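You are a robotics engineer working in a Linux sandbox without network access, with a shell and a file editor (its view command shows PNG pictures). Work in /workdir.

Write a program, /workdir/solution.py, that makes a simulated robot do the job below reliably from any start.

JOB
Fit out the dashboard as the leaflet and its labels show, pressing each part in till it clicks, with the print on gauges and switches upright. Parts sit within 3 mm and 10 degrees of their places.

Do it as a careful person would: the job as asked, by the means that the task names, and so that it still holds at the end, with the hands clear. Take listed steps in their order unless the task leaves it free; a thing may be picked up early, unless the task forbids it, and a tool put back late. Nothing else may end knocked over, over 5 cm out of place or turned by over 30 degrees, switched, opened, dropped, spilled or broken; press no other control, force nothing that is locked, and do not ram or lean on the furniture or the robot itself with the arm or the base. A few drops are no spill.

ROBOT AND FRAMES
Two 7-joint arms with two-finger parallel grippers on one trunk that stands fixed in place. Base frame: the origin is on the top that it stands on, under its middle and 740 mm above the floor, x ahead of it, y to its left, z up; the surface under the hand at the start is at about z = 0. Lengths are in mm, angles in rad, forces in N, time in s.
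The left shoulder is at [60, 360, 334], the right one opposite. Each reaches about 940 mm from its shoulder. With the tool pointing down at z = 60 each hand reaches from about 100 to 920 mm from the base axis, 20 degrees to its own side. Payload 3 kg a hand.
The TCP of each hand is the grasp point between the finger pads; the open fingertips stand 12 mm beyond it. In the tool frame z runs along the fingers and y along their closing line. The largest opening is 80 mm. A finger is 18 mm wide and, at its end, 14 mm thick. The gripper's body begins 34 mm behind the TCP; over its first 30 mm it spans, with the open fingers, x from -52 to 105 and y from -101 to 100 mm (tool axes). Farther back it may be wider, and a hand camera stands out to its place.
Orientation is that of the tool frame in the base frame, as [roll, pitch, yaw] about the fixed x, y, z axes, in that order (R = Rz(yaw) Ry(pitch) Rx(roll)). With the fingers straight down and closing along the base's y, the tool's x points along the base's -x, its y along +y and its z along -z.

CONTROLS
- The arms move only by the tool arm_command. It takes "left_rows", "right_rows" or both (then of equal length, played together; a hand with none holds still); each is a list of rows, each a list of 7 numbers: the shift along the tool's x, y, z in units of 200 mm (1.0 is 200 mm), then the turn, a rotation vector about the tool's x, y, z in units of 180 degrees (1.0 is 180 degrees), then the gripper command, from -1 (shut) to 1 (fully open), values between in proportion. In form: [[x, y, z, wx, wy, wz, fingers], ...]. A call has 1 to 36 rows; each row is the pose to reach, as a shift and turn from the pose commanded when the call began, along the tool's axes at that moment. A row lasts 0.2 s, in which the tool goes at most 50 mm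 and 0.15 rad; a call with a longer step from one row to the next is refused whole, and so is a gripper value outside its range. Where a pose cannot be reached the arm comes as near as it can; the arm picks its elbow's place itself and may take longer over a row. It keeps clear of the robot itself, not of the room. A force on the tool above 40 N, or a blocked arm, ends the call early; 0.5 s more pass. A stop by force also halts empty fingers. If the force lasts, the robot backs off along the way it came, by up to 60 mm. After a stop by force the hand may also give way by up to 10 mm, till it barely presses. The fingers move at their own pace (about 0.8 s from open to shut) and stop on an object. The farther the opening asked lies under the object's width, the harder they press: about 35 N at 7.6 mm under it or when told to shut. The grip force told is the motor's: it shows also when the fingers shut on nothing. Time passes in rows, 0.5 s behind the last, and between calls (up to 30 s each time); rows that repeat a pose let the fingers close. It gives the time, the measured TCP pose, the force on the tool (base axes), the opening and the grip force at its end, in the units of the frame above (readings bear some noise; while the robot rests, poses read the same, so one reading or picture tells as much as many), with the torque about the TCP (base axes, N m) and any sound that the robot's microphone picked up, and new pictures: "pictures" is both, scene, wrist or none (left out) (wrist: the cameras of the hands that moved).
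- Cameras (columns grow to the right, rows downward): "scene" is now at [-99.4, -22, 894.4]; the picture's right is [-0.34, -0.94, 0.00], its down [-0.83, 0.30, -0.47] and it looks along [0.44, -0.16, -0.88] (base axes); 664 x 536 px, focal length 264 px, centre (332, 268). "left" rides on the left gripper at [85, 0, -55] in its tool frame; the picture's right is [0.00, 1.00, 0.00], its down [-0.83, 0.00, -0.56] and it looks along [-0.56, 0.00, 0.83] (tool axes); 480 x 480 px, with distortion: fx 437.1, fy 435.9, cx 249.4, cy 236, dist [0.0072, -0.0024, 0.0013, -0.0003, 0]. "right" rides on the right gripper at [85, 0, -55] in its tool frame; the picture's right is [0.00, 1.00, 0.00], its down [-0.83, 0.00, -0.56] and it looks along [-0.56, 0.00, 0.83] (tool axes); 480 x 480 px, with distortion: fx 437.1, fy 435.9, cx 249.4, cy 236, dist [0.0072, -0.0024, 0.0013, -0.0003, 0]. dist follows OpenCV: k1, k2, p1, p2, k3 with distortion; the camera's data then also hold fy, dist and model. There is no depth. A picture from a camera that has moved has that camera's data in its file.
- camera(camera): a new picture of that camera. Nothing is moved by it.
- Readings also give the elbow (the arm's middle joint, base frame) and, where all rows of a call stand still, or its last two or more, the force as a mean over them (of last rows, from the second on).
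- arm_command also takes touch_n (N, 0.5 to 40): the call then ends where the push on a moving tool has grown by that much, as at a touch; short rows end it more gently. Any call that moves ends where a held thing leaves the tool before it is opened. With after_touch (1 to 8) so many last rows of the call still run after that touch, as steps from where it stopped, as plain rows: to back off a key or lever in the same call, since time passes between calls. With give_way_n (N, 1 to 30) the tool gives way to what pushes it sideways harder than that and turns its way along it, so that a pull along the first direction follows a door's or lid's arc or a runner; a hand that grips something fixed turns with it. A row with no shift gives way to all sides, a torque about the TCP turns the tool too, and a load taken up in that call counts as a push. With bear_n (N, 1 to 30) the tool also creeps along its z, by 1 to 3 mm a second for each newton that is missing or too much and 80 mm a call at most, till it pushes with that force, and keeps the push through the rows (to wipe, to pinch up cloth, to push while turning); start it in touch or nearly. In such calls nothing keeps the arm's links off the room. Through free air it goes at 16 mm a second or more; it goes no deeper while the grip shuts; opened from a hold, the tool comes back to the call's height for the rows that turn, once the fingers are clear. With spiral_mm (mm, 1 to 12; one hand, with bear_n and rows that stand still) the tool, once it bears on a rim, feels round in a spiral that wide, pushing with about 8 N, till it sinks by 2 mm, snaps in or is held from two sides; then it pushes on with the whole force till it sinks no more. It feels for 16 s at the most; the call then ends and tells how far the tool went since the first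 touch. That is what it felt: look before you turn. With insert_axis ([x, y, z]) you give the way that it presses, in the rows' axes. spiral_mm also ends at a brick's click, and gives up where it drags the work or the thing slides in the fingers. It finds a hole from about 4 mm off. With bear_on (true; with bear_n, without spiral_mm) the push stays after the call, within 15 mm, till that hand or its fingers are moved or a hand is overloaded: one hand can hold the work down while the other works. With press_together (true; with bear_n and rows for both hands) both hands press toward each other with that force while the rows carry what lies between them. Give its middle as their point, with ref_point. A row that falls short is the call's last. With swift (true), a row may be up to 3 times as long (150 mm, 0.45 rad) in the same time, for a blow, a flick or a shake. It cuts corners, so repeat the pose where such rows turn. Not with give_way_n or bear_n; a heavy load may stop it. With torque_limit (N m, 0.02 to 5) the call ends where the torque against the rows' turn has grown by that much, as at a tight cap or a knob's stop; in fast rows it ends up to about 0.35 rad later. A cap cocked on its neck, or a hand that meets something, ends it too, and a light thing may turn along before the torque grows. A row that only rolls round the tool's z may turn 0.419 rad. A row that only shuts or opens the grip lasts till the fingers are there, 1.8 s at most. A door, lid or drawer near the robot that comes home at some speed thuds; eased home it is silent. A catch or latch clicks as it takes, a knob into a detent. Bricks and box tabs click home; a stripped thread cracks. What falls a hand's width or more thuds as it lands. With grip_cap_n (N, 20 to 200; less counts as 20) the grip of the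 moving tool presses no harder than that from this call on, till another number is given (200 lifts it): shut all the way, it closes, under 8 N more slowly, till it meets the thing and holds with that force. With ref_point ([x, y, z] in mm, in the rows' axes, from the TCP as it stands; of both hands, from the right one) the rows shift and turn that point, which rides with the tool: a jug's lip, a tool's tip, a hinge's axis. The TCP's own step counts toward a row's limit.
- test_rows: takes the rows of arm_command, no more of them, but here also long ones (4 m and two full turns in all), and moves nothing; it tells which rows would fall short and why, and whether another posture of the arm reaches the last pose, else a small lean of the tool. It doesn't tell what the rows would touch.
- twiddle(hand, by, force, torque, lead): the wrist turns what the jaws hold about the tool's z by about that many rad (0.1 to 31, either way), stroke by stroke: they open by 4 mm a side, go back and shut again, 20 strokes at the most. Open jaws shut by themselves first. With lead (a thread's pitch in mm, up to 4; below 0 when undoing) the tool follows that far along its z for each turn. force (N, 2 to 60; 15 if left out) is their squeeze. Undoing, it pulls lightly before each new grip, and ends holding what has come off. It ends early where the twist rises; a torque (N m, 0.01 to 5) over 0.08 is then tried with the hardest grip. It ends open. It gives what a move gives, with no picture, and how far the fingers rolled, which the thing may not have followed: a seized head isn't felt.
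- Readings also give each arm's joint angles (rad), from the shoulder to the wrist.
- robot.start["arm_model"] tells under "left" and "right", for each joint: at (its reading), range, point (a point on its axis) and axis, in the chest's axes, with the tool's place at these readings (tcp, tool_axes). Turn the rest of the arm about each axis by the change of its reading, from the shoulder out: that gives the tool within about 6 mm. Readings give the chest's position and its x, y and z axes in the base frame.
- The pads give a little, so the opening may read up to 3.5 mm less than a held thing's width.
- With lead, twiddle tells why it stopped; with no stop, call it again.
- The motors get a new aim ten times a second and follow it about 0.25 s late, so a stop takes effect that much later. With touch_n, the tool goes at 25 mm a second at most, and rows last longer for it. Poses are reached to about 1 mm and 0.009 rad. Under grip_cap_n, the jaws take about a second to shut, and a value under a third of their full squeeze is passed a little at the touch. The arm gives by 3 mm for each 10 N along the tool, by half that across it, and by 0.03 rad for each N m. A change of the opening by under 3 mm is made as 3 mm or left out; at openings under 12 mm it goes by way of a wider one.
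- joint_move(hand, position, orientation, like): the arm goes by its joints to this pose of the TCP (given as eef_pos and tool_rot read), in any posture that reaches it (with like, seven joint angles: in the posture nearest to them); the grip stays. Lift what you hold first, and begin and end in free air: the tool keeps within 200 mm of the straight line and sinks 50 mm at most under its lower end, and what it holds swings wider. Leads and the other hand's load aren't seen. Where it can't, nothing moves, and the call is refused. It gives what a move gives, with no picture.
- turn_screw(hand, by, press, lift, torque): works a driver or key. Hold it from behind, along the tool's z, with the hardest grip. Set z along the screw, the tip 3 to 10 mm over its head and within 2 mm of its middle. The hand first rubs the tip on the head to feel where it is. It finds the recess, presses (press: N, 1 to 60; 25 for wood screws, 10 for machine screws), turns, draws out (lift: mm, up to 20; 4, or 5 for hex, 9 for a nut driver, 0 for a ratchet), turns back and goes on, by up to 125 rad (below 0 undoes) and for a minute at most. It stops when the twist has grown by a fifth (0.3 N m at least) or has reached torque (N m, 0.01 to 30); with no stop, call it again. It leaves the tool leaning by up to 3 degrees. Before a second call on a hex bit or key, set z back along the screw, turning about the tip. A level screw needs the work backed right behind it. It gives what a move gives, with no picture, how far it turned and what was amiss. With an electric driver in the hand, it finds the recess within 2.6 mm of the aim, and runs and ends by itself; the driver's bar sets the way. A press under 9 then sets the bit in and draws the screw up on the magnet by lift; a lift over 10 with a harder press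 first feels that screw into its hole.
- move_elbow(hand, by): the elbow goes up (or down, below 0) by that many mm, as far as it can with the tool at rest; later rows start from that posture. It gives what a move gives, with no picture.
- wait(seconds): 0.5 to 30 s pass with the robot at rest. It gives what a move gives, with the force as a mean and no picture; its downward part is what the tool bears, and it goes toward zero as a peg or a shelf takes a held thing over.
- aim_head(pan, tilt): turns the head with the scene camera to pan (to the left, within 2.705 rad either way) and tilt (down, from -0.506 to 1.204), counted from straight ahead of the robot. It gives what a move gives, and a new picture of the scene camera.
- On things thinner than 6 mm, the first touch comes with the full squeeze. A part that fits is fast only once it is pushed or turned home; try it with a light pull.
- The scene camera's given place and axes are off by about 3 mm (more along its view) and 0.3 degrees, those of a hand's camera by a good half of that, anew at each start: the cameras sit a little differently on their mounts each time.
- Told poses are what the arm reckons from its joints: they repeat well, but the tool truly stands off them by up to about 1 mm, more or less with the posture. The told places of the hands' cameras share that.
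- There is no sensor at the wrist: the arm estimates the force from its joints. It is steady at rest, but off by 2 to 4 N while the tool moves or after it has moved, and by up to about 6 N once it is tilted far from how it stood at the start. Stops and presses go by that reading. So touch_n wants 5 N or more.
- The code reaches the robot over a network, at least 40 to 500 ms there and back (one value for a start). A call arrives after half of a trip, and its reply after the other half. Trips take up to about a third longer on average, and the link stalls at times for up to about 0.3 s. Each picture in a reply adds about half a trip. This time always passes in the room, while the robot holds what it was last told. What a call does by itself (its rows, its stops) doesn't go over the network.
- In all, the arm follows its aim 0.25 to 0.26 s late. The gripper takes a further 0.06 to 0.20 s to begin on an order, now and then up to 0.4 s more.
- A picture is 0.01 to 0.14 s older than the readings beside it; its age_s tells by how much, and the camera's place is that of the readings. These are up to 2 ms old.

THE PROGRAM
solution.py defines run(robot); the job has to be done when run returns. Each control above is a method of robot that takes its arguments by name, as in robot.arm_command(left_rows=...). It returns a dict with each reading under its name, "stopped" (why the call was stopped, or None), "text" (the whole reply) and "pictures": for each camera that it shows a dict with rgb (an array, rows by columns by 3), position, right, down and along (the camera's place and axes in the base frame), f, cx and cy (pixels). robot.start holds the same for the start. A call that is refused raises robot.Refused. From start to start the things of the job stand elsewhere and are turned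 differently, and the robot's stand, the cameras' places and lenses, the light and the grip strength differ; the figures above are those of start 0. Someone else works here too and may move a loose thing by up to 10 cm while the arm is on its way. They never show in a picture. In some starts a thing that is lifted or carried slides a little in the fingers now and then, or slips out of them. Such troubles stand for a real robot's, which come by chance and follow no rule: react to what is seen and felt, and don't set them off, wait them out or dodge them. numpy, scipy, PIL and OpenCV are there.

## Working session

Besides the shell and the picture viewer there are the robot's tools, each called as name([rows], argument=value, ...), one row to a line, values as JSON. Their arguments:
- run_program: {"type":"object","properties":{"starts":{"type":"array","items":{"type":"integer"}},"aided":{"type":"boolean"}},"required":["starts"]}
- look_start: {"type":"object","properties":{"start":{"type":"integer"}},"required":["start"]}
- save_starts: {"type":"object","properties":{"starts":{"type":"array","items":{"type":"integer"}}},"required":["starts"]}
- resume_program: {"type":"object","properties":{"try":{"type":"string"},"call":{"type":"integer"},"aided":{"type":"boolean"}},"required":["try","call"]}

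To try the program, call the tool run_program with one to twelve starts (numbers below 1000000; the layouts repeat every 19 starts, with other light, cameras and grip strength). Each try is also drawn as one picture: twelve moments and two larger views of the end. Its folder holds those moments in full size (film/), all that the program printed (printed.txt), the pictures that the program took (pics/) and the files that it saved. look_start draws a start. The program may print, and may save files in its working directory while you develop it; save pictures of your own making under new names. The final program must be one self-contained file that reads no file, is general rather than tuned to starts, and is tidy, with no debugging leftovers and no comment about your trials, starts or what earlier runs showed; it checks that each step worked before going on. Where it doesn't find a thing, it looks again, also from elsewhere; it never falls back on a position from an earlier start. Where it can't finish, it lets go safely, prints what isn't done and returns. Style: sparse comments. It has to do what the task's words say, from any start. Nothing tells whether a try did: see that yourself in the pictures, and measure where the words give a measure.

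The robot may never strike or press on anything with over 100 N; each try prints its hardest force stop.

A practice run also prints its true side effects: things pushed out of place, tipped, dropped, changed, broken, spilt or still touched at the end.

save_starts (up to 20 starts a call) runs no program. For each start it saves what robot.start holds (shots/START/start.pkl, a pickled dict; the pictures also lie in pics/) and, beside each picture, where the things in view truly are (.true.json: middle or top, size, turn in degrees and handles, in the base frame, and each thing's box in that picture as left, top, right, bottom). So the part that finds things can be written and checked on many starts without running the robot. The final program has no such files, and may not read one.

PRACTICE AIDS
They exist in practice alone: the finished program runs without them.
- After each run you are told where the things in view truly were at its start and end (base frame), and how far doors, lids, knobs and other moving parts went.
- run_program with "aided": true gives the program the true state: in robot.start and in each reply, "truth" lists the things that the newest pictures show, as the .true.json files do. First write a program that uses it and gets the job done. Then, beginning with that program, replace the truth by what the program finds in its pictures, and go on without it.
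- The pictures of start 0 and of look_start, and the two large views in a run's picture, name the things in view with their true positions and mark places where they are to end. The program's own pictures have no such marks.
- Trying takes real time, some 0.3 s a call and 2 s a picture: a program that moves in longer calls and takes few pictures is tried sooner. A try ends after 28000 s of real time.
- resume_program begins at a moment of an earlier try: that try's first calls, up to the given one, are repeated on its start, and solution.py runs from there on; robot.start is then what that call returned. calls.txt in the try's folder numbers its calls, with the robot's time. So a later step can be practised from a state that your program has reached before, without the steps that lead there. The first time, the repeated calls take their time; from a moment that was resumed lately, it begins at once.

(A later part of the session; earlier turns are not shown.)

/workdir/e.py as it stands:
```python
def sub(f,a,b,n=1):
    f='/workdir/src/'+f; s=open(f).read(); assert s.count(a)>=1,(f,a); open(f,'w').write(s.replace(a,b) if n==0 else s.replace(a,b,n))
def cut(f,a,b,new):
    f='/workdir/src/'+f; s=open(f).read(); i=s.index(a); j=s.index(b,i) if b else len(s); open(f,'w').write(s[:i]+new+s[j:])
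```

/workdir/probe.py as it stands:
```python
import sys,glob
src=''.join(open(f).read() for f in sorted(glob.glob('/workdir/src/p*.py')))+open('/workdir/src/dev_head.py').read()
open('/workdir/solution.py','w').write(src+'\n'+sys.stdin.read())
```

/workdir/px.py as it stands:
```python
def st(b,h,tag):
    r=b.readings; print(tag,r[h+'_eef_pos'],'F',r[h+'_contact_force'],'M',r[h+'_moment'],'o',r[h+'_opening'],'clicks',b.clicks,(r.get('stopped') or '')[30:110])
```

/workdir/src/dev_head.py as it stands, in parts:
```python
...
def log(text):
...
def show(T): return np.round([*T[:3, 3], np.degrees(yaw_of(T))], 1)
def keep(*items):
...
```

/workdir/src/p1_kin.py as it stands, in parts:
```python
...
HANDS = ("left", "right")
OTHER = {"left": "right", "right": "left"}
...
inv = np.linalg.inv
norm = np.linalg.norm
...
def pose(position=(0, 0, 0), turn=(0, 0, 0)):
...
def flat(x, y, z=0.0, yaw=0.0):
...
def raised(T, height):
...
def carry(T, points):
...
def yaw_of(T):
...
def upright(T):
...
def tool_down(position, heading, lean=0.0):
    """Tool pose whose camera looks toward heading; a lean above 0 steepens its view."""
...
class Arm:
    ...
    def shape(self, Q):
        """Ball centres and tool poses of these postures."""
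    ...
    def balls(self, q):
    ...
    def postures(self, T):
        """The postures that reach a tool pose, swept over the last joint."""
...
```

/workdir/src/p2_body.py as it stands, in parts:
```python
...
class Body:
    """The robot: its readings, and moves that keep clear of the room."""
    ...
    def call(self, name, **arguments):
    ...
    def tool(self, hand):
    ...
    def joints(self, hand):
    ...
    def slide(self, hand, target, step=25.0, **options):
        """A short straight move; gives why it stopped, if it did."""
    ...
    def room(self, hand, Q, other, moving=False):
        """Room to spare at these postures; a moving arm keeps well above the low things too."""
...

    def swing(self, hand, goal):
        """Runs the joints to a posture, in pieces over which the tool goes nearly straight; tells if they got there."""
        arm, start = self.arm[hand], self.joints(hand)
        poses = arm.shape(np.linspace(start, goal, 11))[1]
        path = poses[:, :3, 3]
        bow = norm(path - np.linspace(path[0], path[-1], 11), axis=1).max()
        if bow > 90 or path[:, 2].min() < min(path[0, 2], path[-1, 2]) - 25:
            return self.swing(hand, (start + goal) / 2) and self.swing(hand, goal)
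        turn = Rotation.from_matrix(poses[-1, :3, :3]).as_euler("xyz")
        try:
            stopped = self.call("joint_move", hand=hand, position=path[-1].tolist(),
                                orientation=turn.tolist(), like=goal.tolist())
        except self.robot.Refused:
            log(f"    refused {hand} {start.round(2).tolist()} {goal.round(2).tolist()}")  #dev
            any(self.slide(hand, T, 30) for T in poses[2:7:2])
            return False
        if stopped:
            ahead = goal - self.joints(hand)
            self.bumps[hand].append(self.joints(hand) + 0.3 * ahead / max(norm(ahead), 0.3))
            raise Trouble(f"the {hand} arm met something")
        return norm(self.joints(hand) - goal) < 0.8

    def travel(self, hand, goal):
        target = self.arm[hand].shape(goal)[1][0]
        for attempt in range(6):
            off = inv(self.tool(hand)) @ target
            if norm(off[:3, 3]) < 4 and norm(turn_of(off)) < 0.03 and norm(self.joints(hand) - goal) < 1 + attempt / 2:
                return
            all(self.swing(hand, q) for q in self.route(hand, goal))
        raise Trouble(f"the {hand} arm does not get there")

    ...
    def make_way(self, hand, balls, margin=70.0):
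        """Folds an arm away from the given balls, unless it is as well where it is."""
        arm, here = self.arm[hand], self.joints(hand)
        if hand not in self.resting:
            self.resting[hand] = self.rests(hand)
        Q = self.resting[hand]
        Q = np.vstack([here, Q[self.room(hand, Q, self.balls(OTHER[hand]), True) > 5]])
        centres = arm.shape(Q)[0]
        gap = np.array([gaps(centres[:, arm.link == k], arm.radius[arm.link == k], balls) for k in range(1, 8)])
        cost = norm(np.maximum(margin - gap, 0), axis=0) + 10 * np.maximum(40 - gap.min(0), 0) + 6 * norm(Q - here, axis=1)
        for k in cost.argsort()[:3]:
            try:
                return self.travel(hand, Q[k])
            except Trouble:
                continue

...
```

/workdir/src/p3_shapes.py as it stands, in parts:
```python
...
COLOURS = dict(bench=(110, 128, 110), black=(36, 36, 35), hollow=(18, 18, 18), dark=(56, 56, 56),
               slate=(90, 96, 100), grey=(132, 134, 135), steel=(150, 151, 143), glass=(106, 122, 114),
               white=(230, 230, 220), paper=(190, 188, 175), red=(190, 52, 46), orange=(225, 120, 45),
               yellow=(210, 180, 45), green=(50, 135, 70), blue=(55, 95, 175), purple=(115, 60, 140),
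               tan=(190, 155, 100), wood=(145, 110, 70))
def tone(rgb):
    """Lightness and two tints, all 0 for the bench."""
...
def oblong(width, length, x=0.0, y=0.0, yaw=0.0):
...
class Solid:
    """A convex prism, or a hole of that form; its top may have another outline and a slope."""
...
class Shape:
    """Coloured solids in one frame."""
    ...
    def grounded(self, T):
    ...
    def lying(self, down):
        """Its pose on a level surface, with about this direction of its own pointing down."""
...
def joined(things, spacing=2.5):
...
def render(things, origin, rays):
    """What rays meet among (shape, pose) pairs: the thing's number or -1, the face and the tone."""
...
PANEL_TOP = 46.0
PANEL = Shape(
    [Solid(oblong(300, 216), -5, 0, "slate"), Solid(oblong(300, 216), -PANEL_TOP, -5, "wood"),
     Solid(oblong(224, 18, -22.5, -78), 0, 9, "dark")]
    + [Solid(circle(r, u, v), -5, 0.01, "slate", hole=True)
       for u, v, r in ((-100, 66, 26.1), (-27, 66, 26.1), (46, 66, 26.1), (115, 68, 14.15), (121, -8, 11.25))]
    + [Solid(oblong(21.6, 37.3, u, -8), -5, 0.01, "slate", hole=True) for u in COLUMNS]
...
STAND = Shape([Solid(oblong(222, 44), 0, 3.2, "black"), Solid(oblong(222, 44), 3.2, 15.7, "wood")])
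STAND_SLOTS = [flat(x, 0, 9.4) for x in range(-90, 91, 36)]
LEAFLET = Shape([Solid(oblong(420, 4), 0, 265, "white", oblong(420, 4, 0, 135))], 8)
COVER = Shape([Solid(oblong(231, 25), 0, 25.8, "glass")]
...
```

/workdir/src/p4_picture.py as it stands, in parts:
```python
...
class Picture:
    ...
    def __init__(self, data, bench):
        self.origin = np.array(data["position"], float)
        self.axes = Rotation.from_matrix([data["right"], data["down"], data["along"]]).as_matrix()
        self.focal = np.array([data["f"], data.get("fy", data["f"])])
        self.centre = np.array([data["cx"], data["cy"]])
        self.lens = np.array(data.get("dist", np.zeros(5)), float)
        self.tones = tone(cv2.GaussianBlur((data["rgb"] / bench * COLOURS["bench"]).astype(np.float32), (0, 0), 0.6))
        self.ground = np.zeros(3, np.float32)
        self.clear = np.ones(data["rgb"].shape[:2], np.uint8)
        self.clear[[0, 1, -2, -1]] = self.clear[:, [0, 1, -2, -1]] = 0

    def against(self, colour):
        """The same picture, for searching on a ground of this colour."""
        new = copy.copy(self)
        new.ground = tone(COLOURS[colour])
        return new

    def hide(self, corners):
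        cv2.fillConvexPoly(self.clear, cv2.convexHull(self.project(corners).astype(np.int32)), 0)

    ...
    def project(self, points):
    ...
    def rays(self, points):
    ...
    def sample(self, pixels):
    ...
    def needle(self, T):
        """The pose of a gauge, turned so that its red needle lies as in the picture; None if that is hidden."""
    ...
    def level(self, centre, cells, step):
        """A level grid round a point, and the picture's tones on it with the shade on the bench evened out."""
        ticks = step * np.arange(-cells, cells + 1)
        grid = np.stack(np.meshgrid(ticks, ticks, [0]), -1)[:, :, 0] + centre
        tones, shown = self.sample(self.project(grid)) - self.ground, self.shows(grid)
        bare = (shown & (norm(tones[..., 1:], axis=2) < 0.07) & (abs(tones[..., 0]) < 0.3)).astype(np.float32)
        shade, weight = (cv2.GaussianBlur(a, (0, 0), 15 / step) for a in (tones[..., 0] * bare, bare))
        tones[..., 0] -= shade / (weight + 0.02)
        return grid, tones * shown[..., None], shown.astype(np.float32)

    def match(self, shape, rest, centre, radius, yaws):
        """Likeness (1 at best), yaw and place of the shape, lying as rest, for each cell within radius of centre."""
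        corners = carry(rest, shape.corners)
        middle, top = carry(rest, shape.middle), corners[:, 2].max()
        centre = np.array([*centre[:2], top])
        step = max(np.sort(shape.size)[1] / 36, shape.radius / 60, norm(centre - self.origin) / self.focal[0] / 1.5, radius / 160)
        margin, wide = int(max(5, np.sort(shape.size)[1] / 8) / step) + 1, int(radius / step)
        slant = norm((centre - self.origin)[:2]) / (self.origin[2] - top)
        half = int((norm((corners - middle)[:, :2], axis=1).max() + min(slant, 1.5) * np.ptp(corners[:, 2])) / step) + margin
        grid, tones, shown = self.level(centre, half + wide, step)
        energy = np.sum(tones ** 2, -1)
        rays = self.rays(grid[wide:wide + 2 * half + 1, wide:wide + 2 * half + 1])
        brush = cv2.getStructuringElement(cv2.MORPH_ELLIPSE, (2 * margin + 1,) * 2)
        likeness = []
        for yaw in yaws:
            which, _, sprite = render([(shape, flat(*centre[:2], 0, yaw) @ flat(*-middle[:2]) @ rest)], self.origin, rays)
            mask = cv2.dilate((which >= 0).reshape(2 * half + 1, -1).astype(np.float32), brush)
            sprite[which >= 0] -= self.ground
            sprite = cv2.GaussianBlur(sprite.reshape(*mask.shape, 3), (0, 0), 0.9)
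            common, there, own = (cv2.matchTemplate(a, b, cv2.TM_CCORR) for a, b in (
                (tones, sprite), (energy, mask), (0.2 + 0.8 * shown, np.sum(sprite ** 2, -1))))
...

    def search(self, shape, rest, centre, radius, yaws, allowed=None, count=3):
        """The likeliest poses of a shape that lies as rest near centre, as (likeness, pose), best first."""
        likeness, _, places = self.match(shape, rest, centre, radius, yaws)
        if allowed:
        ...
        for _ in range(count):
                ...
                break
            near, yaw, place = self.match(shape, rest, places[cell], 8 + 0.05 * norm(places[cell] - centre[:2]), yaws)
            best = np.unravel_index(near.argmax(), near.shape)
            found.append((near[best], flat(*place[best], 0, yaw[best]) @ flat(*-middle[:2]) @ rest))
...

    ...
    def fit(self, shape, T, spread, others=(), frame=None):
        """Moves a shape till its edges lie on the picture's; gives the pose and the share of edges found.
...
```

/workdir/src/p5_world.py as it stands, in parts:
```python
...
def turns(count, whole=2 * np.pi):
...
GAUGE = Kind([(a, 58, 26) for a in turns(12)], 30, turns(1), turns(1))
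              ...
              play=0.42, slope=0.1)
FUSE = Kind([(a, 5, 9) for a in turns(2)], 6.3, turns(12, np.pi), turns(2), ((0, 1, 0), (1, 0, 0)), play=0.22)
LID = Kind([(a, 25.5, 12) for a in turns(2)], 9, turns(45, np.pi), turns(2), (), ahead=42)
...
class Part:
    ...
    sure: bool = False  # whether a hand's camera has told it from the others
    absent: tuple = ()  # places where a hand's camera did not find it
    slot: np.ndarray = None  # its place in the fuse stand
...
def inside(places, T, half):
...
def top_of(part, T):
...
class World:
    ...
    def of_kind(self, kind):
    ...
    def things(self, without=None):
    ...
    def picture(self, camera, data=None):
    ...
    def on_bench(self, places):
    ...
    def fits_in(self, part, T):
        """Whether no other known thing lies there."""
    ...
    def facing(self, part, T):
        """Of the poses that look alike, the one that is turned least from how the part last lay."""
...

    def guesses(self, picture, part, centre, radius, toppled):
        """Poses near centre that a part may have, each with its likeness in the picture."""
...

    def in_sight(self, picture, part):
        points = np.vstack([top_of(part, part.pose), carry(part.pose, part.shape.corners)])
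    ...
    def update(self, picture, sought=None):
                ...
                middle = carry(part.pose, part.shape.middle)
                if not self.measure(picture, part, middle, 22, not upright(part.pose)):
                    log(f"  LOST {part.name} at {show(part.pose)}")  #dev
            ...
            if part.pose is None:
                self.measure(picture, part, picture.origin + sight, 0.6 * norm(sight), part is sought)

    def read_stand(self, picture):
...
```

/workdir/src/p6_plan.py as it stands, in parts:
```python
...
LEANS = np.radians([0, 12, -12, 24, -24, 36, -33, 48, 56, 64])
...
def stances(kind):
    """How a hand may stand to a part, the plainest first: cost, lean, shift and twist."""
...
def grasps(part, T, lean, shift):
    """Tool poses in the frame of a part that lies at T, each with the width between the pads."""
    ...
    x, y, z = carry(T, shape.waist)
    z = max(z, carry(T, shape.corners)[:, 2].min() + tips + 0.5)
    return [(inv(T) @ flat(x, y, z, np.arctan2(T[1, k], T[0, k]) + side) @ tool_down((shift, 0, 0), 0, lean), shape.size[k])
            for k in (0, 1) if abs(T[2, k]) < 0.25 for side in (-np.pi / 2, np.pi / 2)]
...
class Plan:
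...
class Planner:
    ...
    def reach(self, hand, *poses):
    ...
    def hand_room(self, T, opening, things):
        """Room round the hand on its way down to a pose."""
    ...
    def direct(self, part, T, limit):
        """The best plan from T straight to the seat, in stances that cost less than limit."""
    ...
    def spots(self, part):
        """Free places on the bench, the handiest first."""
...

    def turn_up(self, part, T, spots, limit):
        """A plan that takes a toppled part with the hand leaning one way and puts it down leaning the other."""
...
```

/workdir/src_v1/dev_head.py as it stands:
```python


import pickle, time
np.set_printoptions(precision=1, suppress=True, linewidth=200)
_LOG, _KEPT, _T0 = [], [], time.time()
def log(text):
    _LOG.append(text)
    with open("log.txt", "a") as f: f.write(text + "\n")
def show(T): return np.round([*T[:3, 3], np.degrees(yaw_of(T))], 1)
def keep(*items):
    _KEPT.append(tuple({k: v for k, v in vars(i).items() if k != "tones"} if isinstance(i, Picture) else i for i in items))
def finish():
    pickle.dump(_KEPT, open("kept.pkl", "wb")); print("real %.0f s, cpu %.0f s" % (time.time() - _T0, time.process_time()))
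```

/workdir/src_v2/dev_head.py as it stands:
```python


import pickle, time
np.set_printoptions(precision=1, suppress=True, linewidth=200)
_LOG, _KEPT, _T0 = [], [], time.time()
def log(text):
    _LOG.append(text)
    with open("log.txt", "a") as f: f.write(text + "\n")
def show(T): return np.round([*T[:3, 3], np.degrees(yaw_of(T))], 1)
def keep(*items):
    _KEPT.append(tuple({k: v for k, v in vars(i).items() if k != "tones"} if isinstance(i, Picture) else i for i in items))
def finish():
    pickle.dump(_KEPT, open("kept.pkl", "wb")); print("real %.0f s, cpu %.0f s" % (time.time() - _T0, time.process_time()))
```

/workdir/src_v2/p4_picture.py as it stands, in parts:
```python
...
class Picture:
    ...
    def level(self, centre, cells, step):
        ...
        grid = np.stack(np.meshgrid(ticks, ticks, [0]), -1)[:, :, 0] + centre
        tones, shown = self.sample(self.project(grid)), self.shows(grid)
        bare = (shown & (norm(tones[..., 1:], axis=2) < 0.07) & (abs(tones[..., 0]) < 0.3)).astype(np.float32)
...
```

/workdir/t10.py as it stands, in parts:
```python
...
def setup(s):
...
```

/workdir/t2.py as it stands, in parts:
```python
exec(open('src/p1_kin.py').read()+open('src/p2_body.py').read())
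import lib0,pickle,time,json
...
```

```bash
cd /workdir && grep -B6 -A3 "left the tool" runs/015_start3/log.txt | cut -c1-170 | head -40; grep -B3 -A2 "left the tool" runs/005_start0/printed.txt | cut -c1-170 | head; grep -n "left the tool" runs/028_start5/log.txt | cut -c1-120
```

```text
  press 34: top 1.7 clicks 1 stopped in row 10 (left hand): the force
ANCHOR switch: t 214 left cost 5.1 head 360 lean 24 h 32.0 
  see ANCHOR switch like 0.93 found 0.78 at [ 200.  -345.7   -3.2  -10.3] moved 4.5
ANCHOR switch: t 223 left cost 4.4 head 180 lean 24 h 32.0 
  see ANCHOR switch like 0.94 found 0.78 at [ 200.2 -345.7   -3.4  -10.2] moved 0.1
  grip 46.2 of 46.6 off [ 0.2 -0.2  0.2] 
    ! arm_command stopped in row 3 (left hand): the held thing left the tool; the commanded pose is now the measured one
    width 46.2 -> 2.3 in slide at [ 199.6 -345.6  106.9  -10. ] stopped in row 3 (left hand): the held thing left the tool; the commanded pose is now the measured one
    width 46.2 -> 0.0 in approach at [ 199.6 -345.6  106.8   -9.9] None
TROUBLE the ANCHOR switch slipped out
  see HORN switch like 0.92 found 0.98 at [ 149.5 -221.9   -1.4  -39.6] moved 3.1
--
  LOST HORN switch at [ 156.5 -216.9    0.   135. ]
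  see HORN switch like 0.64 found 0.50 at [ 150.2 -222.1    0.1  141.2] 
  see HORN switch like 0.63 found 0.50 at [ 150.2 -222.1    0.1  141.2] 
  see HORN switch like 0.63 found 0.66 at [ 150.  -222.4   -0.9  -39. ] 
    unlike left [-0.01, 0.09, -0.05, 0.07, -0.47, -0.28, -0.72]
    ! joint_move heard: thud
    ! joint_move stopped (left hand): the held thing left the tool; the commanded pose is now the measured one
  view: the left arm stopped: stopped (left hand): the held thing left the tool; the commanded pose is now the measured one
  see DECK switch like 0.93 found 0.84 at [ 198.7 -159.5   -0.1  -53. ] moved 5.4
  see HORN switch like 0.92 found 0.96 at [ 133.9 -230.9   -0.2  -51.1] 
HORN switch: t 594 left cost 3.3 head 270 lean 12 h 39.5 
22.4 l [300 200 450] [299.5, 200.1, 450.6] [-3.136, -0.854, 1.566] F [-2.7, 1.5, -0.7] o 80.0 0.0 stops so far: 2, the hardest at 40 N
29.1 r [213  57  44] [213.4, 57.5, 44.1] [3.14, 0.005, -2.126] F [-0.3, 0.6, 0.8] o 80.0 0.2 stops so far: 2, the hardest at 40 N
30.7 r grip [213.5, 57.4, 44.2] [3.141, 0.005, -2.126] F [-0.3, 0.9, 1.0] o 56.6 35.1 stops so far: 2, the hardest at 40 N
32.8 r [213.5  57.4  74.2] [213.8, 57.3, 74.1] [3.14, 0.007, -2.128] F [0.1, -1.2, 0.4] o 32.6 0.1 stops so far: 2, the hardest at 40 N stopped in row 4 (right hand): the
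61.8 r [213.5  57.4  44.2] [214.0, 57.3, 53.6] [-3.14, 0.002, -2.124] F [0.2, 0.7, 0.5] o 0.0 26.6 stops so far: 3, the hardest at 40 N stopped in row 3 (right hand): the
63.6 r grip [214.0, 57.3, 53.6] [-3.14, 0.002, -2.124] F [0.2, 0.7, 0.5] o 80.0 0.0 stops so far: 3, the hardest at 40 N
134:    ! joint_move stopped (left hand): the held thing left the tool; the commanded pose is now the measured one
562:    ! arm_command stopped in row 4 (right hand): the held thing left the tool; the commanded pose is now the measure
```

View /workdir/runs/028_start5/film.png

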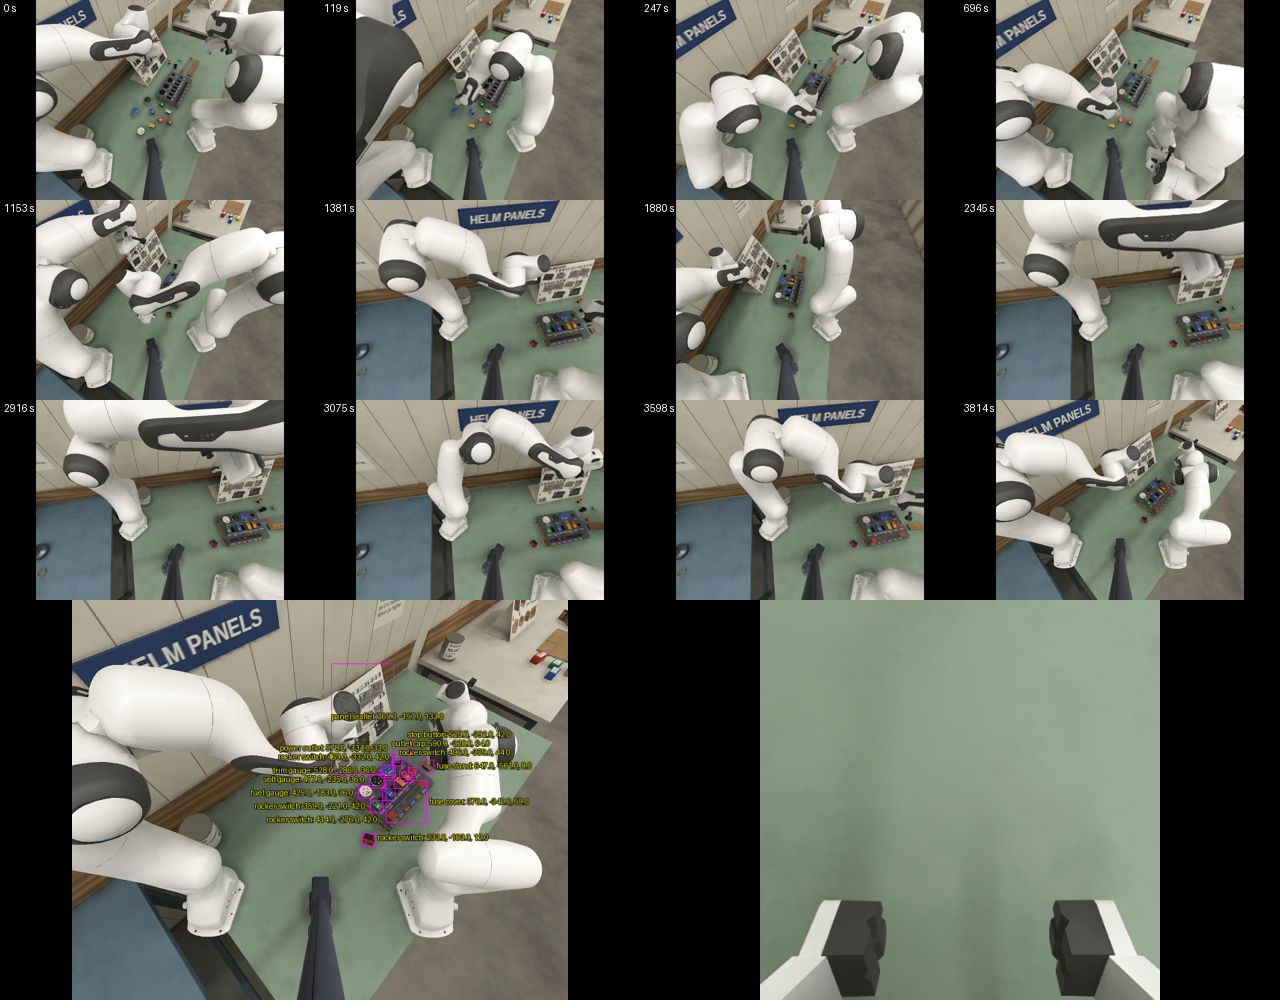

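```bash
cd /workdir && grep -vE "guess|drift|  see .* moved|needle|hole |push |refused|view:|hand [01]" runs/028_start5/log.txt | grep -A22 -E "DROP HORN" | cut -c1-170; cat > t26.py <<'E'
from t10 import *
j,w=setup(5)
t=time.time()
for k in range(50): j.body.reach('left',[tool_down((400+k,-50,100),0.3,0.5),tool_down((400+k,-50,20),0.3,0.5)])
print('reach',(time.time()-t)/50)
t=time.time()
for k in range(50): j.body.arm['left'].postures(tool_down((400+k,-50,100),0.3,0.5))
print('postures',(time.time()-t)/50)
t=time.time()
for k in range(50): j.planner.hand_room(tool_down((400+k,-50,20),0.3,0.5),50,w.things())
print('hand_room',(time.time()-t)/50)
E
python t26.py
```

```text
DROP HORN switch
SLIP HORN switch at [ 176.2 -176.1   81.2  -40.6] call 438
  see HORN switch merit 1.34 at [ 217.1 -192.6    8.3  -63.9] down [ 1.   0.  -0.1] 
HORN switch: t 752 call 446 RELAY left cost 17.9 width 47/63 lean -0 put -0 down [ 1.   0.  -0.1] at [ 250.4 -188.8    9.5  161.2]
HORN switch: t 769 call 449 RELAY left cost 20.3 width 47/63 lean -0 put -0 down [ 1.  -0.  -0.1] at [ 250.4 -188.8   10.7  171.9]
  grip 46.2 of 47.0 off [0.7 0.6 1.5] 
  see HORN switch merit 1.47 at [ 252.  -190.2    8.5  160.5] down [ 1.   0.  -0.2] 
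HORN switch: t 810 call 466 RELAY left cost 16.0 width 47/63 lean -0 put -0 down [ 1.   0.  -0.2] at [ 250.4 -188.8    9.5  160.6]
HORN switch: t 823 call 468 RELAY left cost 18.6 width 47/63 lean -0 put -0 down [ 1.   0.  -0.1] at [ 250.4 -188.8    9.9  151.9]
  grip 46.2 of 47.0 off [0.8 0.5 1.7] 
    ! arm_command stopped in row 1 (left hand): the force on the tool passed its limit at 40 N (the readings are from after the stop); the commanded pose is now the measu
  see HORN switch merit 1.41 at [ 251.8 -190.9   10.5 -165.2] down [ 1.  -0.  -0.1] 
HORN switch: t 858 call 483 RELAY left cost 19.0 width 47/63 lean -0 put -0 down [ 1.  -0.  -0.1] at [ 250.4 -188.8   11.7 -165.1]
HORN switch: t 874 call 486 RELAY left cost 19.8 width 47/63 lean -0 put -0 down [ 1.   0.  -0.1] at [ 250.4 -188.8   10.   153. ]
  grip 46.2 of 47.0 off [-0.2  0.   1.9] 
    ! arm_command stopped in row 1 (left hand): the force on the tool passed its limit at 40 N (the readings are from after the stop); the commanded pose is now the measu
  see HORN switch merit 1.45 at [ 252.3 -188.3    8.6  161. ] down [ 1.   0.  -0.2] 
HORN switch: t 908 call 501 RELAY left cost 16.0 width 47/63 lean -0 put -0 down [ 1.   0.  -0.2] at [ 250.4 -188.8    9.5  161.1]
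HORN switch: t 920 call 503 RELAY left cost 19.4 width 47/63 lean -0 put -0 down [ 1.   0.  -0.1] at [ 250.4 -188.8   10.   154.2]
  grip 46.2 of 47.0 off [ 0.2 -0.4  1.8] 
  see HORN switch merit 1.32 at [ 251.7 -190.     8.1  155.2] down [ 1.   0.  -0.1] 
HORN switch: t 951 call 517 RELAY left cost 18.1 width 47/63 lean -0 put -0 down [ 1.   0.  -0.1] at [ 250.4 -188.8    9.8  155.4]
  grip 46.2 of 47.0 off [-0.3  0.2  1.7] 
reach 0.008579425811767578
postures 0.001592111587524414
hand_room 0.0015608930587768554
```

```bash
cd /workdir && grep -c refused runs/02[2-8]*/log.txt | grep -v ":0"; grep -n -m12 -i "refus" runs/028_start12/calls.txt | cut -c1-220; grep -n refused runs/028_start5/log.txt | awk '{print $2,$3,$4,$5,$6,$7,$8,$9,$10,$11,$12,$13,$14,$15,$16,$17}' | uniq | head -12; sed -n 490,512p runs/028_start12/calls.txt | tr '\n' ';'
```

```text
runs/028_start12/log.txt:38
runs/028_start5/log.txt:53
refused right [2.04, -0.61, 0.35, 2.96, 0.3, 1.3, -0.11] [2.47, 0.11, 0.11, 2.78, 0.1, 1.36, 0.04]
refused right [2.05, -0.19, 0.47, 2.85, 0.22, 1.35, -0.06] [2.47, 0.11, 0.11, 2.78, 0.1, 1.36, 0.04]
refused right [2.06, -0.01, 0.5, 2.81, 0.16, 1.36, 0.0] [2.47, 0.11, 0.11, 2.78, 0.1, 1.36, 0.04]
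refused right [2.06, 0.0, 0.51, 2.81, 0.15, 1.36, -0.0] [2.47, 0.11, 0.11, 2.78, 0.1, 1.36, 0.04]
refused right [2.06, 0.01, 0.51, 2.8, 0.15, 1.36, 0.0] [2.47, 0.11, 0.11, 2.78, 0.1, 1.36, 0.04]
refused left [0.99, -0.03, -0.04, 2.33, 0.18, 1.38, 0.34] [0.01, -0.05, 0.8, 2.19, -0.43, 1.06, 0.43]
refused left [0.92, -0.04, -0.05, 2.25, -0.21, 1.19, 0.41] [0.26, -0.12, 0.34, 2.55, 0.21, 1.39, -0.21]
refused left [0.96, -0.01, 0.0, 2.15, 0.24, 1.89, -0.17] [0.2, -0.35, 0.57, 2.24, 0.17, 1.74, 0.02]
refused left [0.9, -0.21, -0.02, 2.21, 0.16, 1.78, 0.01] [0.42, -0.42, 0.36, 2.15, -0.13, 1.63, -0.31]
refused left [0.87, -0.33, -0.02, 2.17, -0.07, 1.7, -0.12] [0.23, -0.9, 0.46, 1.96, -0.06, 2.39, 0.07]
refused left [0.82, -0.64, 0.07, 2.04, -0.12, 2.13, 0.17] [0.23, -0.9, 0.46, 1.96, -0.06, 2.39, 0.07]
refused left [0.77, -0.74, 0.16, 1.99, -0.12, 2.3, 0.31] [0.27, -0.28, 0.51, 2.13, 0.06, 1.99, 0.79]
490 1241.9 s joint_move;491 1244.2 s joint_move;492 1244.4 s camera;493 1254.0 s joint_move;494 1255.5 s joint_move;495 1258.1 s joint_move;496 1260.6 s joint_move;497 1261.7 s joint_move;498 1261.9 s camera;499 1270.8 s joint_move;500 1272.5 s joint_move;501 1274.8 s joint_move;502 1276.5 s joint_move;503 1279.2 s joint_move;504 1280.8 s joint_move;505 1281.0 s camera;506 1285.4 s camera;507 1289.8 s camera;508 1291.3 s aim_head;509 1293.0 s aim_head;510 1295.0 s aim_head;511 1296.8 s joint_move;512 1298.8 s arm_command;
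```

```bash
cd /workdir && (cat px.py; cat <<'E'
def run(robot):
    st0=dict(robot.start)
    print([k for k in st0 if 'model' in k])
    b=Body(robot)
    print(b.joints('left').round(2).tolist(), b.joints('right').round(2).tolist(), b.tool('left')[:3,3], b.tool('right')[:3,3])
    print('room', b.room('left', b.joints('left')[None], b.balls('right'), True), b.room('left', b.joints('left')[None], b.balls('right')))
    for goal in ([-0.79,0.25,0.06,1.86,0.14,1.51,0.28],[-1.4, 0.3, 0.5, 2.1, 0.25, 1.0, -0.2]):
        goal=np.array(goal); T=b.arm['left'].shape(goal)[1][0]
        print('goal',T[:3,3], b.room('left', goal[None], b.balls('right'), True))
        for like in (goal.tolist(),None):
            try:
                a=dict(hand='left',position=T[:3,3].tolist(),orientation=Rotation.from_matrix(T[:3,:3]).as_euler('xyz').tolist())
                if like: a['like']=like
                b.call('joint_move',**a); print('went',b.joints('left').round(2).tolist()); return
            except robot.Refused as e: print('REFUSED',e)
E
) | python probe.py
```

```text
(no output)
```

resume_program(try="028_start12", call=511)

```text
start 12: the program crashed; ended at 1284 s after 2 calls; force stops 27, the hardest at 64 N; side effects: none; picture: runs/029_start12/film.png
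truly, at the start (base frame, mm): fuel gauge middle [818.0, 421.0, 20.0], turned -124.0 degrees; volt gauge middle [612.0, 226.0, 20.0], turned -115.0 degrees; trim gauge middle [638.0, 346.0, 20.0], turned -165.0 degrees; rocker switch middle [564.0, 391.0, 18.0], turned -142.0 degrees; rocker switch middle [374.0, 474.0, 18.0], turned -130.0 degrees; rocker switch middle [495.0, 462.0, 18.0], turned -139.0 degrees; rocker switch middle [428.0, 548.0, 18.0], turned -126.0 degrees; rocker switch middle [575.0, 518.0, 18.0], turned -150.0 degrees; rocker switch middle [683.0, 534.0, 18.0], turned -134.0 degrees; fuse cover middle [192.0, 28.0, 13.0], turned -133.0 degrees; power outlet middle [327.0, 19.0, 22.0], turned -168.0 degrees; outlet cap middle [254.0, -44.0, 9.0], turned -117.0 degrees; stop button middle [268.0, -120.0, 22.0], turned -167.0 degrees; panel leaflet middle [557.0, -62.0, 133.0], turned -138.0 degrees
truly, at the end (base frame, mm): fuel gauge middle [524.0, 282.0, 36.0], turned -132.0 degrees; trim gauge middle [421.0, 179.0, 36.0], turned -135.0 degrees; rocker switch middle [486.0, 349.0, 42.0], turned -135.0 degrees; rocker switch middle [458.0, 321.0, 42.0], turned -135.0 degrees; blade fuse middle [409.0, 370.0, 59.0], turned 44.0 degrees; rocker switch middle [431.0, 293.0, 42.0], turned -135.0 degrees; blade fuse middle [175.0, 291.0, 10.0], turned 48.0 degrees; rocker switch middle [403.0, 266.0, 42.0], turned -135.0 degrees; rocker switch middle [455.0, 478.0, 12.0], turned 170.0 degrees; rocker switch middle [683.0, 534.0, 18.0], turned -134.0 degrees; fuse cover middle [192.0, 28.0, 13.0], turned -133.0 degrees; power outlet middle [327.0, 19.0, 22.0], turned -168.0 degrees; outlet cap middle [254.0, -44.0, 9.0], turned -117.0 degrees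; stop button middle [268.0, -120.0, 22.0], turned -167.0 degrees; fuse stand middle [126.0, 150.0, 8.0], turned -113.0 degrees
['arm_model']
[-1.82, 0.22, 0.82, 2.22, 0.37, 0.46, -0.6] [1.2, 0.17, 0.02, 1.98, 0.16, 0.87, -0.01] [391.7 862.1 244.2] [259.  219.8 296.8]
room [60.7] [60.7]
goal [461.8 681.7 271.6] [59.3]
REFUSED it found no way there; nothing moved
Traceback (most recent call last):
  File "solution.py", line 1702, in run
    b.call('joint_move',**a); print('went',b.joints('left').round(2).tolist()); return
    ~~~~~~^^^^^^^^^^^^^^^^^^
  File "solution.py", line 244, in call
    if name == "joint_move" and h == arguments["hand"] and norm(self.joints(h) - arguments["like"]) > 0.5: log(f"    unlike {h} {(self.joints(h) - arguments['like']).round(2).tolist()}")  #dev
                                                                                 ~~~~~~~~~^^^^^^^^
KeyError: 'like'
```

```bash
cd /workdir && python - <<'E'
from e import *
sub('p2_body.py','if name == "joint_move" and h == arguments["hand"] and norm','if "like" in arguments and h == arguments["hand"] and norm')
E
(cat px.py; cat <<'E'
def run(robot):
    b=Body(robot)
    def go(h,goal,like=True):
        goal=np.array(goal); T=b.arm[h].shape(goal)[1][0]
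        try:
            a=dict(hand=h,position=T[:3,3].tolist(),orientation=Rotation.from_matrix(T[:3,:3]).as_euler('xyz').tolist())
            if like: a['like']=goal.tolist()
            b.call('joint_move',**a); print(h,'went',b.joints(h).round(2).tolist(),'for',goal.round(2).tolist()); return True
        except robot.Refused as e: print(h,'REFUSED',goal.round(2).tolist(),e)
    G=np.array([-0.79,0.25,0.06,1.86,0.14,1.51,0.28]); S=b.joints('left')
    for f in (0.25,0.5,0.75,1): go('left',S+f*(G-S))
    go('left',G,False)
    go('left',G)
    go('right',[0.6,0.17,0.02,1.98,0.16,0.87,0])
    go('left',G)
E
) | python probe.py
```

```text
(no output)
```

resume_program(try="028_start12", call=511)

```text
start 12: the program ran to its end; ended at 1292 s after 8 calls; force stops 0; side effects: none; picture: runs/030_start12/film.png
truly, at the start (base frame, mm): fuel gauge middle [818.0, 421.0, 20.0], turned -124.0 degrees; volt gauge middle [612.0, 226.0, 20.0], turned -115.0 degrees; trim gauge middle [638.0, 346.0, 20.0], turned -165.0 degrees; rocker switch middle [564.0, 391.0, 18.0], turned -142.0 degrees; rocker switch middle [374.0, 474.0, 18.0], turned -130.0 degrees; rocker switch middle [495.0, 462.0, 18.0], turned -139.0 degrees; rocker switch middle [428.0, 548.0, 18.0], turned -126.0 degrees; rocker switch middle [575.0, 518.0, 18.0], turned -150.0 degrees; rocker switch middle [683.0, 534.0, 18.0], turned -134.0 degrees; fuse cover middle [192.0, 28.0, 13.0], turned -133.0 degrees; power outlet middle [327.0, 19.0, 22.0], turned -168.0 degrees; outlet cap middle [254.0, -44.0, 9.0], turned -117.0 degrees; stop button middle [268.0, -120.0, 22.0], turned -167.0 degrees; panel leaflet middle [557.0, -62.0, 133.0], turned -138.0 degrees
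truly, at the end (base frame, mm): fuel gauge middle [524.0, 282.0, 36.0], turned -132.0 degrees; volt gauge middle [472.0, 231.0, 36.0], turned -133.0 degrees; trim gauge middle [421.0, 179.0, 36.0], turned -135.0 degrees; rocker switch middle [486.0, 349.0, 42.0], turned -135.0 degrees; rocker switch middle [458.0, 321.0, 42.0], turned -135.0 degrees; rocker switch middle [431.0, 293.0, 42.0], turned -135.0 degrees; rocker switch middle [403.0, 266.0, 42.0], turned -135.0 degrees; rocker switch middle [455.0, 478.0, 12.0], turned 170.0 degrees; rocker switch middle [683.0, 534.0, 18.0], turned -134.0 degrees; fuse cover middle [192.0, 28.0, 13.0], turned -133.0 degrees; power outlet middle [327.0, 19.0, 22.0], turned -168.0 degrees; outlet cap middle [254.0, -44.0, 9.0], turned -117.0 degrees; stop button middle [268.0, -120.0, 22.0], turned -167.0 degrees; panel leaflet middle [557.0, -62.0, 133.0], turned -138.0 degrees
left went [-1.51, 0.22, 0.57, 2.14, 0.34, 0.72, -0.39] for [-1.56, 0.23, 0.63, 2.13, 0.32, 0.72, -0.38]
left went [-1.27, 0.23, 0.4, 2.04, 0.27, 0.99, -0.17] for [-1.31, 0.24, 0.44, 2.04, 0.26, 0.99, -0.16]
left went [-1.04, 0.24, 0.24, 1.96, 0.2, 1.24, 0.06] for [-1.05, 0.24, 0.25, 1.95, 0.2, 1.25, 0.06]
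left REFUSED [-0.79, 0.25, 0.06, 1.86, 0.14, 1.51, 0.28] it found no way there; nothing moved
left went [-1.36, 0.32, 0.69, 1.86, -0.01, 1.5, 0.41] for [-0.79, 0.25, 0.06, 1.86, 0.14, 1.51, 0.28]
left REFUSED [-0.79, 0.25, 0.06, 1.86, 0.14, 1.51, 0.28] it found no way there; nothing moved
right went [0.61, 0.17, 0.01, 1.98, 0.16, 0.87, 0.0] for [0.6, 0.17, 0.02, 1.98, 0.16, 0.87, 0.0]
left went [-0.77, 0.25, 0.04, 1.86, 0.14, 1.52, 0.28] for [-0.79, 0.25, 0.06, 1.86, 0.14, 1.51, 0.28]
```

```bash
cd /workdir && cp -r src src_v3 && python - <<'E'
from e import *
# ---- body: refusals
sub('p2_body.py','def swing(self, hand, goal):','def swing(self, hand, goal, first):')
sub('p2_body.py','return self.swing(hand, (start + goal) / 2) and self.swing(hand, goal)','return self.swing(hand, (start + goal) / 2, first) and self.swing(hand, goal, first)')
sub('p2_body.py','''            any(self.slide(hand, T, 30) for T in poses[2:7:2])
''','''            other = self.joints(OTHER[hand])
            if first:
                self.make_way(OTHER[hand], np.vstack([arm.balls(start), arm.balls(goal)]), 200)
            if norm(self.joints(OTHER[hand]) - other) < 0.05:
                any(self.slide(hand, T, 30) for T in poses[2:7:2])
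''')
sub('p2_body.py','''    def travel(self, hand, goal):
''','''    def travel(self, hand, goal, first=True):
        """Takes an arm to a posture; the other gives way if this one comes first."""
''')
sub('p2_body.py','all(self.swing(hand, q) for q','all(self.swing(hand, q, first) for q')
sub('p2_body.py','return self.travel(hand, Q[k])','return self.travel(hand, Q[k], False)')
# ---- shapes
sub('p3_shapes.py','LEAFLET =','SLOTS = Shape([Solid(oblong(15.9, 3.4, slot[0, 3]), 15.7, 15.8, "hollow") for slot in STAND_SLOTS])\nLEAFLET =')
# ---- picture
sub('p4_picture.py','        self.ground = np.zeros(3, np.float32)\n','')
cut('p4_picture.py','    def against(self','    def hide(self','''    def without(self, things):
        """What is left of the picture once these things are taken off it."""
        y, x = np.indices(self.clear.shape)
        seen = np.dstack([(np.dstack([x, y]) - self.centre) / self.focal, np.ones_like(x)])
        drawn = render(things, self.origin, self.rays(self.origin + seen @ self.axes))[2]
        new = copy.copy(self)
        new.tones = self.tones - cv2.GaussianBlur(drawn.reshape(self.tones.shape), (0, 0), 0.9)
        return new

''')
sub('p4_picture.py','self.sample(self.project(grid)) - self.ground,','self.sample(self.project(grid)),')
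sub('p4_picture.py','    def match(self, shape, rest, centre, radius, yaws):','''    def likeness(self, shape, T, others):
        """How well a shape explains what the other things leave unexplained round it; 1 at best."""
        grid, tones, shown = self.level(carry(T, shape.middle), 45, shape.radius / 30)
        (which, _, drawn), (_, _, behind) = (render(things, self.origin, self.rays(grid))
                                             for things in ([(shape, T), *others], others))
        near = (shown * cv2.dilate((which == 0).reshape(shown.shape).astype(np.uint8), np.ones((9, 9)))).ravel() > 0
        a, b = (tones.reshape(-1, 3) - behind)[near], (drawn - behind)[near]
        return 2 * np.sum(a * b) / (np.sum(a * a) + np.sum(b * b) + 0.2)

    def match(self, shape, rest, centre, radius, yaws, ground):''')
sub('p4_picture.py','sprite[which >= 0] -= self.ground','sprite[which >= 0] -= tone(COLOURS[ground])')
sub('p4_picture.py','yaws, allowed=None, count=3):','yaws, allowed=None, count=3, ground="bench"):')
sub('p4_picture.py','self.match(shape, rest, centre, radius, yaws)','self.match(shape, rest, centre, radius, yaws, ground)')
sub('p4_picture.py','''            near, yaw, place = self.match(shape, rest, places[cell], 8 + 0.05 * norm(places[cell] - centre[:2]), yaws)
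''','''            doubt = 8 + 0.05 * norm(places[cell] - centre[:2])
            near, yaw, place = self.match(shape, rest, places[cell], doubt, yaws, ground)
''')
# ---- world
sub('p5_world.py','((0, 1, 0), (1, 0, 0)), play=0.22)','((0, 1, 0), (1, 0, 0), (0, 0, 1)), play=0.22)')
sub('p5_world.py','    absent: tuple','    fell: bool = False  # whether it may have toppled\n    absent: tuple')
cut('p5_world.py','    def guesses(self','    def in_sight(self','''    def holes(self, part):
        """Poses of a part that has dropped into a hole of its kind."""
        found = [self.stand.pose @ slot for slot in STAND_SLOTS if part.kind is FUSE and self.stand.pose is not None]
        return found + [self.panel @ other.rim @ flat(0, 0, 3 - part.kind.depth, turn)
                        for other in self.of_kind(part.kind) if other.seat is None for turn in turns(2)]

    def tumbles(self, picture, part, centre, radius, others):
        """Poses near centre that a fallen part may have, each with its likeness and the doubt about its tilt."""
        shape, left = part.shape, picture.without(others)
        rests = [np.eye(4)] * (part.kind is not FUSE) + [shape.lying(down) for down in part.kind.downs]
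        levels = [(self.panel, (620, 390), 0, "bench"), (self.panel, PANEL.size / 2, PANEL_TOP + 3, "slate")]
        levels += [(self.stand.pose, STAND.size / 2, STAND.size[2], "wood")] * (self.stand.pose is not None)
        for (below, half, height, ground), rest in itertools.product(levels, rests):
            if inside(centre[:2], below, np.add(half, radius)):
                yaws = (part.kind.yaws if upright(rest) else turns(24)) + yaw_of(self.panel)
                for likeness, T in left.search(shape, raised(rest, height), centre, radius, yaws,
                                               lambda places: inside(places, below, half), 2, ground):
                    if self.fits_in(part, T):
                        yield likeness, T, 0.2 if ground == "slate" else 0.1 * (rest[2, 2] < 1)
        for T in self.holes(part):
            yield picture.likeness(shape, T, others), T, 0.2 * (T[2, 3] > 15)

    def measure(self, picture, part, centre, radius, fallen=False):
        """Finds a loose part closely in a hand's picture; tells whether it is within radius of centre."""
        shape, yaws, known = part.shape, part.kind.yaws, part.last if part.pose is None else part.pose
        fuses = [(p.shape, p.slot) for p in self.parts if p.slot is not None and part is self.stand]
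        others = [] if fuses else self.things(part)
        others += [(SLOTS, self.stand.pose)] * (part.kind is FUSE and self.stand.pose is not None)
        colours = [p.colour for p in self.of_kind(part.kind) if p.seat is None and p.colour]
        fallen = fallen and part is not self.stand
        guesses = [(0.45, known, 0.1 * (known[2, 2] < 0.999))] if part.sure else []
        if fallen:
            guesses += self.tumbles(picture, part, centre, radius, others)
        elif part.kind is not FUSE:
            found = picture.search(shape, np.eye(4), centre, radius, yaws + yaw_of(self.panel))
            guesses += [(likeness, T, 0) for likeness, T in found if self.fits_in(part, T)]
        best, merit = None, 0.95
        for likeness, guess, tilt in sorted(guesses, key=lambda one: -one[0]):
            if likeness < 0.3 or likeness / 2 + 1 < merit and not fallen:
                break
            sway = 0.2 if tilt else 0.7 * np.ptp(yaws) / len(yaws)
            spread = np.array([6, 6, 4 if tilt > 0.1 else 1.5, tilt, tilt, sway])
            T, found = picture.fit(shape, guess, spread, others)
            if fuses:
                T, _ = picture.fit(joined([(shape, np.eye(4))] + fuses), T, spread / 4)
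            if fallen:
                likeness = picture.likeness(shape, T, others)
                found -= 0.03 * (carry(T - guess, shape.middle)[2] / spread[2]) ** 2 + 0.3 * tilt + (likeness < 0.45)
            log(f"    guess {part.name} like {likeness:.2f} found {found:.2f} at {show(T)} down {-T[2, :3].round(2)}") if fallen and found > 0.4 else None  #dev
            if upright(T) and guess is not known and colours and part.kind is not FUSE:
                found *= part.colour in picture.colours([top_of(part, T)], colours)
            T = picture.needle(T) if part.kind is GAUGE and upright(T) else T
            if likeness / 2 + found > merit and T is not None:
                best, merit = T, likeness / 2 + found
        if best is None:
            return False
        log(f"  see {part.name} merit {merit:.2f} at {show(best)} " + ("" if upright(best) else f"down {-best[2, :3].round(2)} ") + ("" if part.pose is None else f"moved {norm((best - part.pose)[:2, 3]):.1f}"))  #dev
        keep('see', part.name, picture, best, merit, others) if fallen else None  #dev
        self.place(part, self.facing(part, best) if upright(best) else best)
        part.sure = True
        for slot in STAND_SLOTS if part.kind is FUSE and upright(best) and self.stand.pose is not None else ():
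            if norm((self.stand.pose @ slot - best)[:3, 3]) < 5:
                part.slot, part.fell = slot, False
        return True

''')
sub('p5_world.py','22, not upright(part.pose)):','22, part.fell):')
sub('p5_world.py','''                self.measure(picture, part, picture.origin + sight, 0.6 * norm(sight), part is sought)
''','''                self.measure(picture, part, picture.origin + sight, 0.6 * norm(sight), part is sought and part.fell)
''')
# ---- planning
sub('p6_plan.py','''    z = max(z, carry(T, shape.corners)[:, 2].min() + tips + 0.5)
''','''    low = carry(T, shape.corners)[:, 2].min()
    low = max(low, *(level for level in (0, STAND.size[2], PANEL_TOP) if level < max(low, 0) + 5))
    z = max(z, low + tips + (0.5 if part.kind is FUSE else 3))
''')
cut('p6_plan.py','    def turn_up(self',None,'''    def turnings(self, part):
        """Grasps from which a toppled part is put down more upright by leaning the other way, the best first."""
        shape, T, found = part.shape, part.pose, []
        rests = [np.eye(4)] + [shape.lying(down) for down in part.kind.downs]
        better = np.array([rest[2, :3] for rest in rests if rest[2, 2] > min(T[2, 2] + 0.3, 0.9)])
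        for (cost, lean, shift, twist), other in itertools.product(stances(part.kind), LEANS):
            for grasp, width in () if twist else grasps(part, T, lean, shift):
                there = tool_down((0, 0, 0), 0, other) @ inv(grasp)
                there = shape.grounded(flat(*-carry(there, shape.middle)) @ there)
                tilt = np.arccos(min((better @ there[2, :3]).max(), 1))
                if (tilt < 0.9 and there[2, 2] > T[2, 2] + 0.2
                        and min(self.hand_room(flat(1000, 0) @ A @ grasp, width, []) for A in (T, there)) > 2.5):
                    found.append((tilt > 0.3, cost + 15 * tilt + 4 * abs(other) - 6 * there[2, 2], grasp, width, there))
        found.sort(key=lambda one: one[1])
        return [[one[1:] for one in found if one[0] == rough][:16] for rough in (False, True)]

    def turn_up(self, part, T, turnings, spots, limit=np.inf):
        for (cost, grasp, width, there), hand in itertools.product(turnings, HANDS):
            take = self.on_bench(part, T, hand, grasp, width)
            for spot, yaw in itertools.product(spots[:12], turns(8)) if take and take.cost < limit else ():
                goal = spot @ flat(0, 0, 0, yaw) @ there
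                put = self.on_bench(part, goal, hand, grasp, width)
                if put and put.cost < 5:
                    return Plan(cost + take.cost + put.cost, take, put, goal)
        return None

    def relay(self, part, spots, onward):
        """A plan to a free spot on the bench from which onward has a plan."""
        rest = np.eye(4) if upright(part.pose) else part.shape.grounded(flat(*-part.pose[:3, 3]) @ part.pose)
        yaws, plans = (0, 0.6, -0.6) if upright(part.pose) else turns(8), {}
        takes = (take for stance in stances(part.kind) for take in self.takes(part, part.pose, stance)[:4])
        for take in itertools.islice(takes, 12):
            for k, yaw in itertools.product(range(len(spots)), yaws):
                goal = spots[k] @ flat(0, 0, 0, yaw) @ rest
                put = plans.get((k, yaw), True) and self.on_bench(part, goal, take.hand, take.grasp, take.width)
                if put and plans.setdefault((k, yaw), plans.get((k, yaw)) or onward(goal)):
                    return Plan(take.cost + put.cost + plans[k, yaw].cost + 2, take, put, goal)
        return None

    def plan(self, part):
        """The next move for a loose part."""
        T, standing = part.pose, upright(part.pose)
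        if not standing and (part.kind is not FUSE or T[2, 2] < -0.5):
            spots, (sure, rough) = self.spots(part), self.turnings(part)
            return (self.turn_up(part, T, sure, spots)
                    or sure and self.relay(part, spots, lambda goal: self.turn_up(part, goal, sure[:4], spots, 4))
                    or self.turn_up(part, T, rough, spots)
                    or rough and self.relay(part, spots, lambda goal: self.turn_up(part, goal, rough[:4], spots, 4)))
        plan = self.direct(part, T, np.inf if part.kind is FUSE else 7)
        if plan and plan.cost < 12 or standing and part.kind is FUSE:
            return plan
        plans = plan, self.relay(part, self.spots(part), lambda goal: self.direct(part, goal, 0 if standing else 4))
        return min(filter(None, plans), key=lambda one: one.cost, default=None) or self.direct(part, T, np.inf)
''')
E
grep -n "" src/p7_job.py | sed -n 76,90p
```

```text
76:
77:    def aim(self, part, way):
78:        """Looks at a part from above; gives the way as it is then, or None if that is no longer near."""
79:        body, world, hand = self.body, self.world, way.hand
80:        if body.opening[hand] > way.opening + 10:
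81:            body.grip(hand, way.opening)
82:        body.approach(hand, way.postures)
83:        expected, picture = part.pose, world.picture(hand)
84:        if picture.shows(carry(expected, part.shape.points)).mean() < 0.6 and part.kind is not LID:
85:            body.grip(hand, 80)
86:            picture = world.picture(hand)
87:        world.update(picture, world.stand if part.slot is not None else part)
88:        if part.pose is None:
89:            self.planner.barred.append((hand, twisted(expected @ way.grasp, way.twist)))
90:            return None
```

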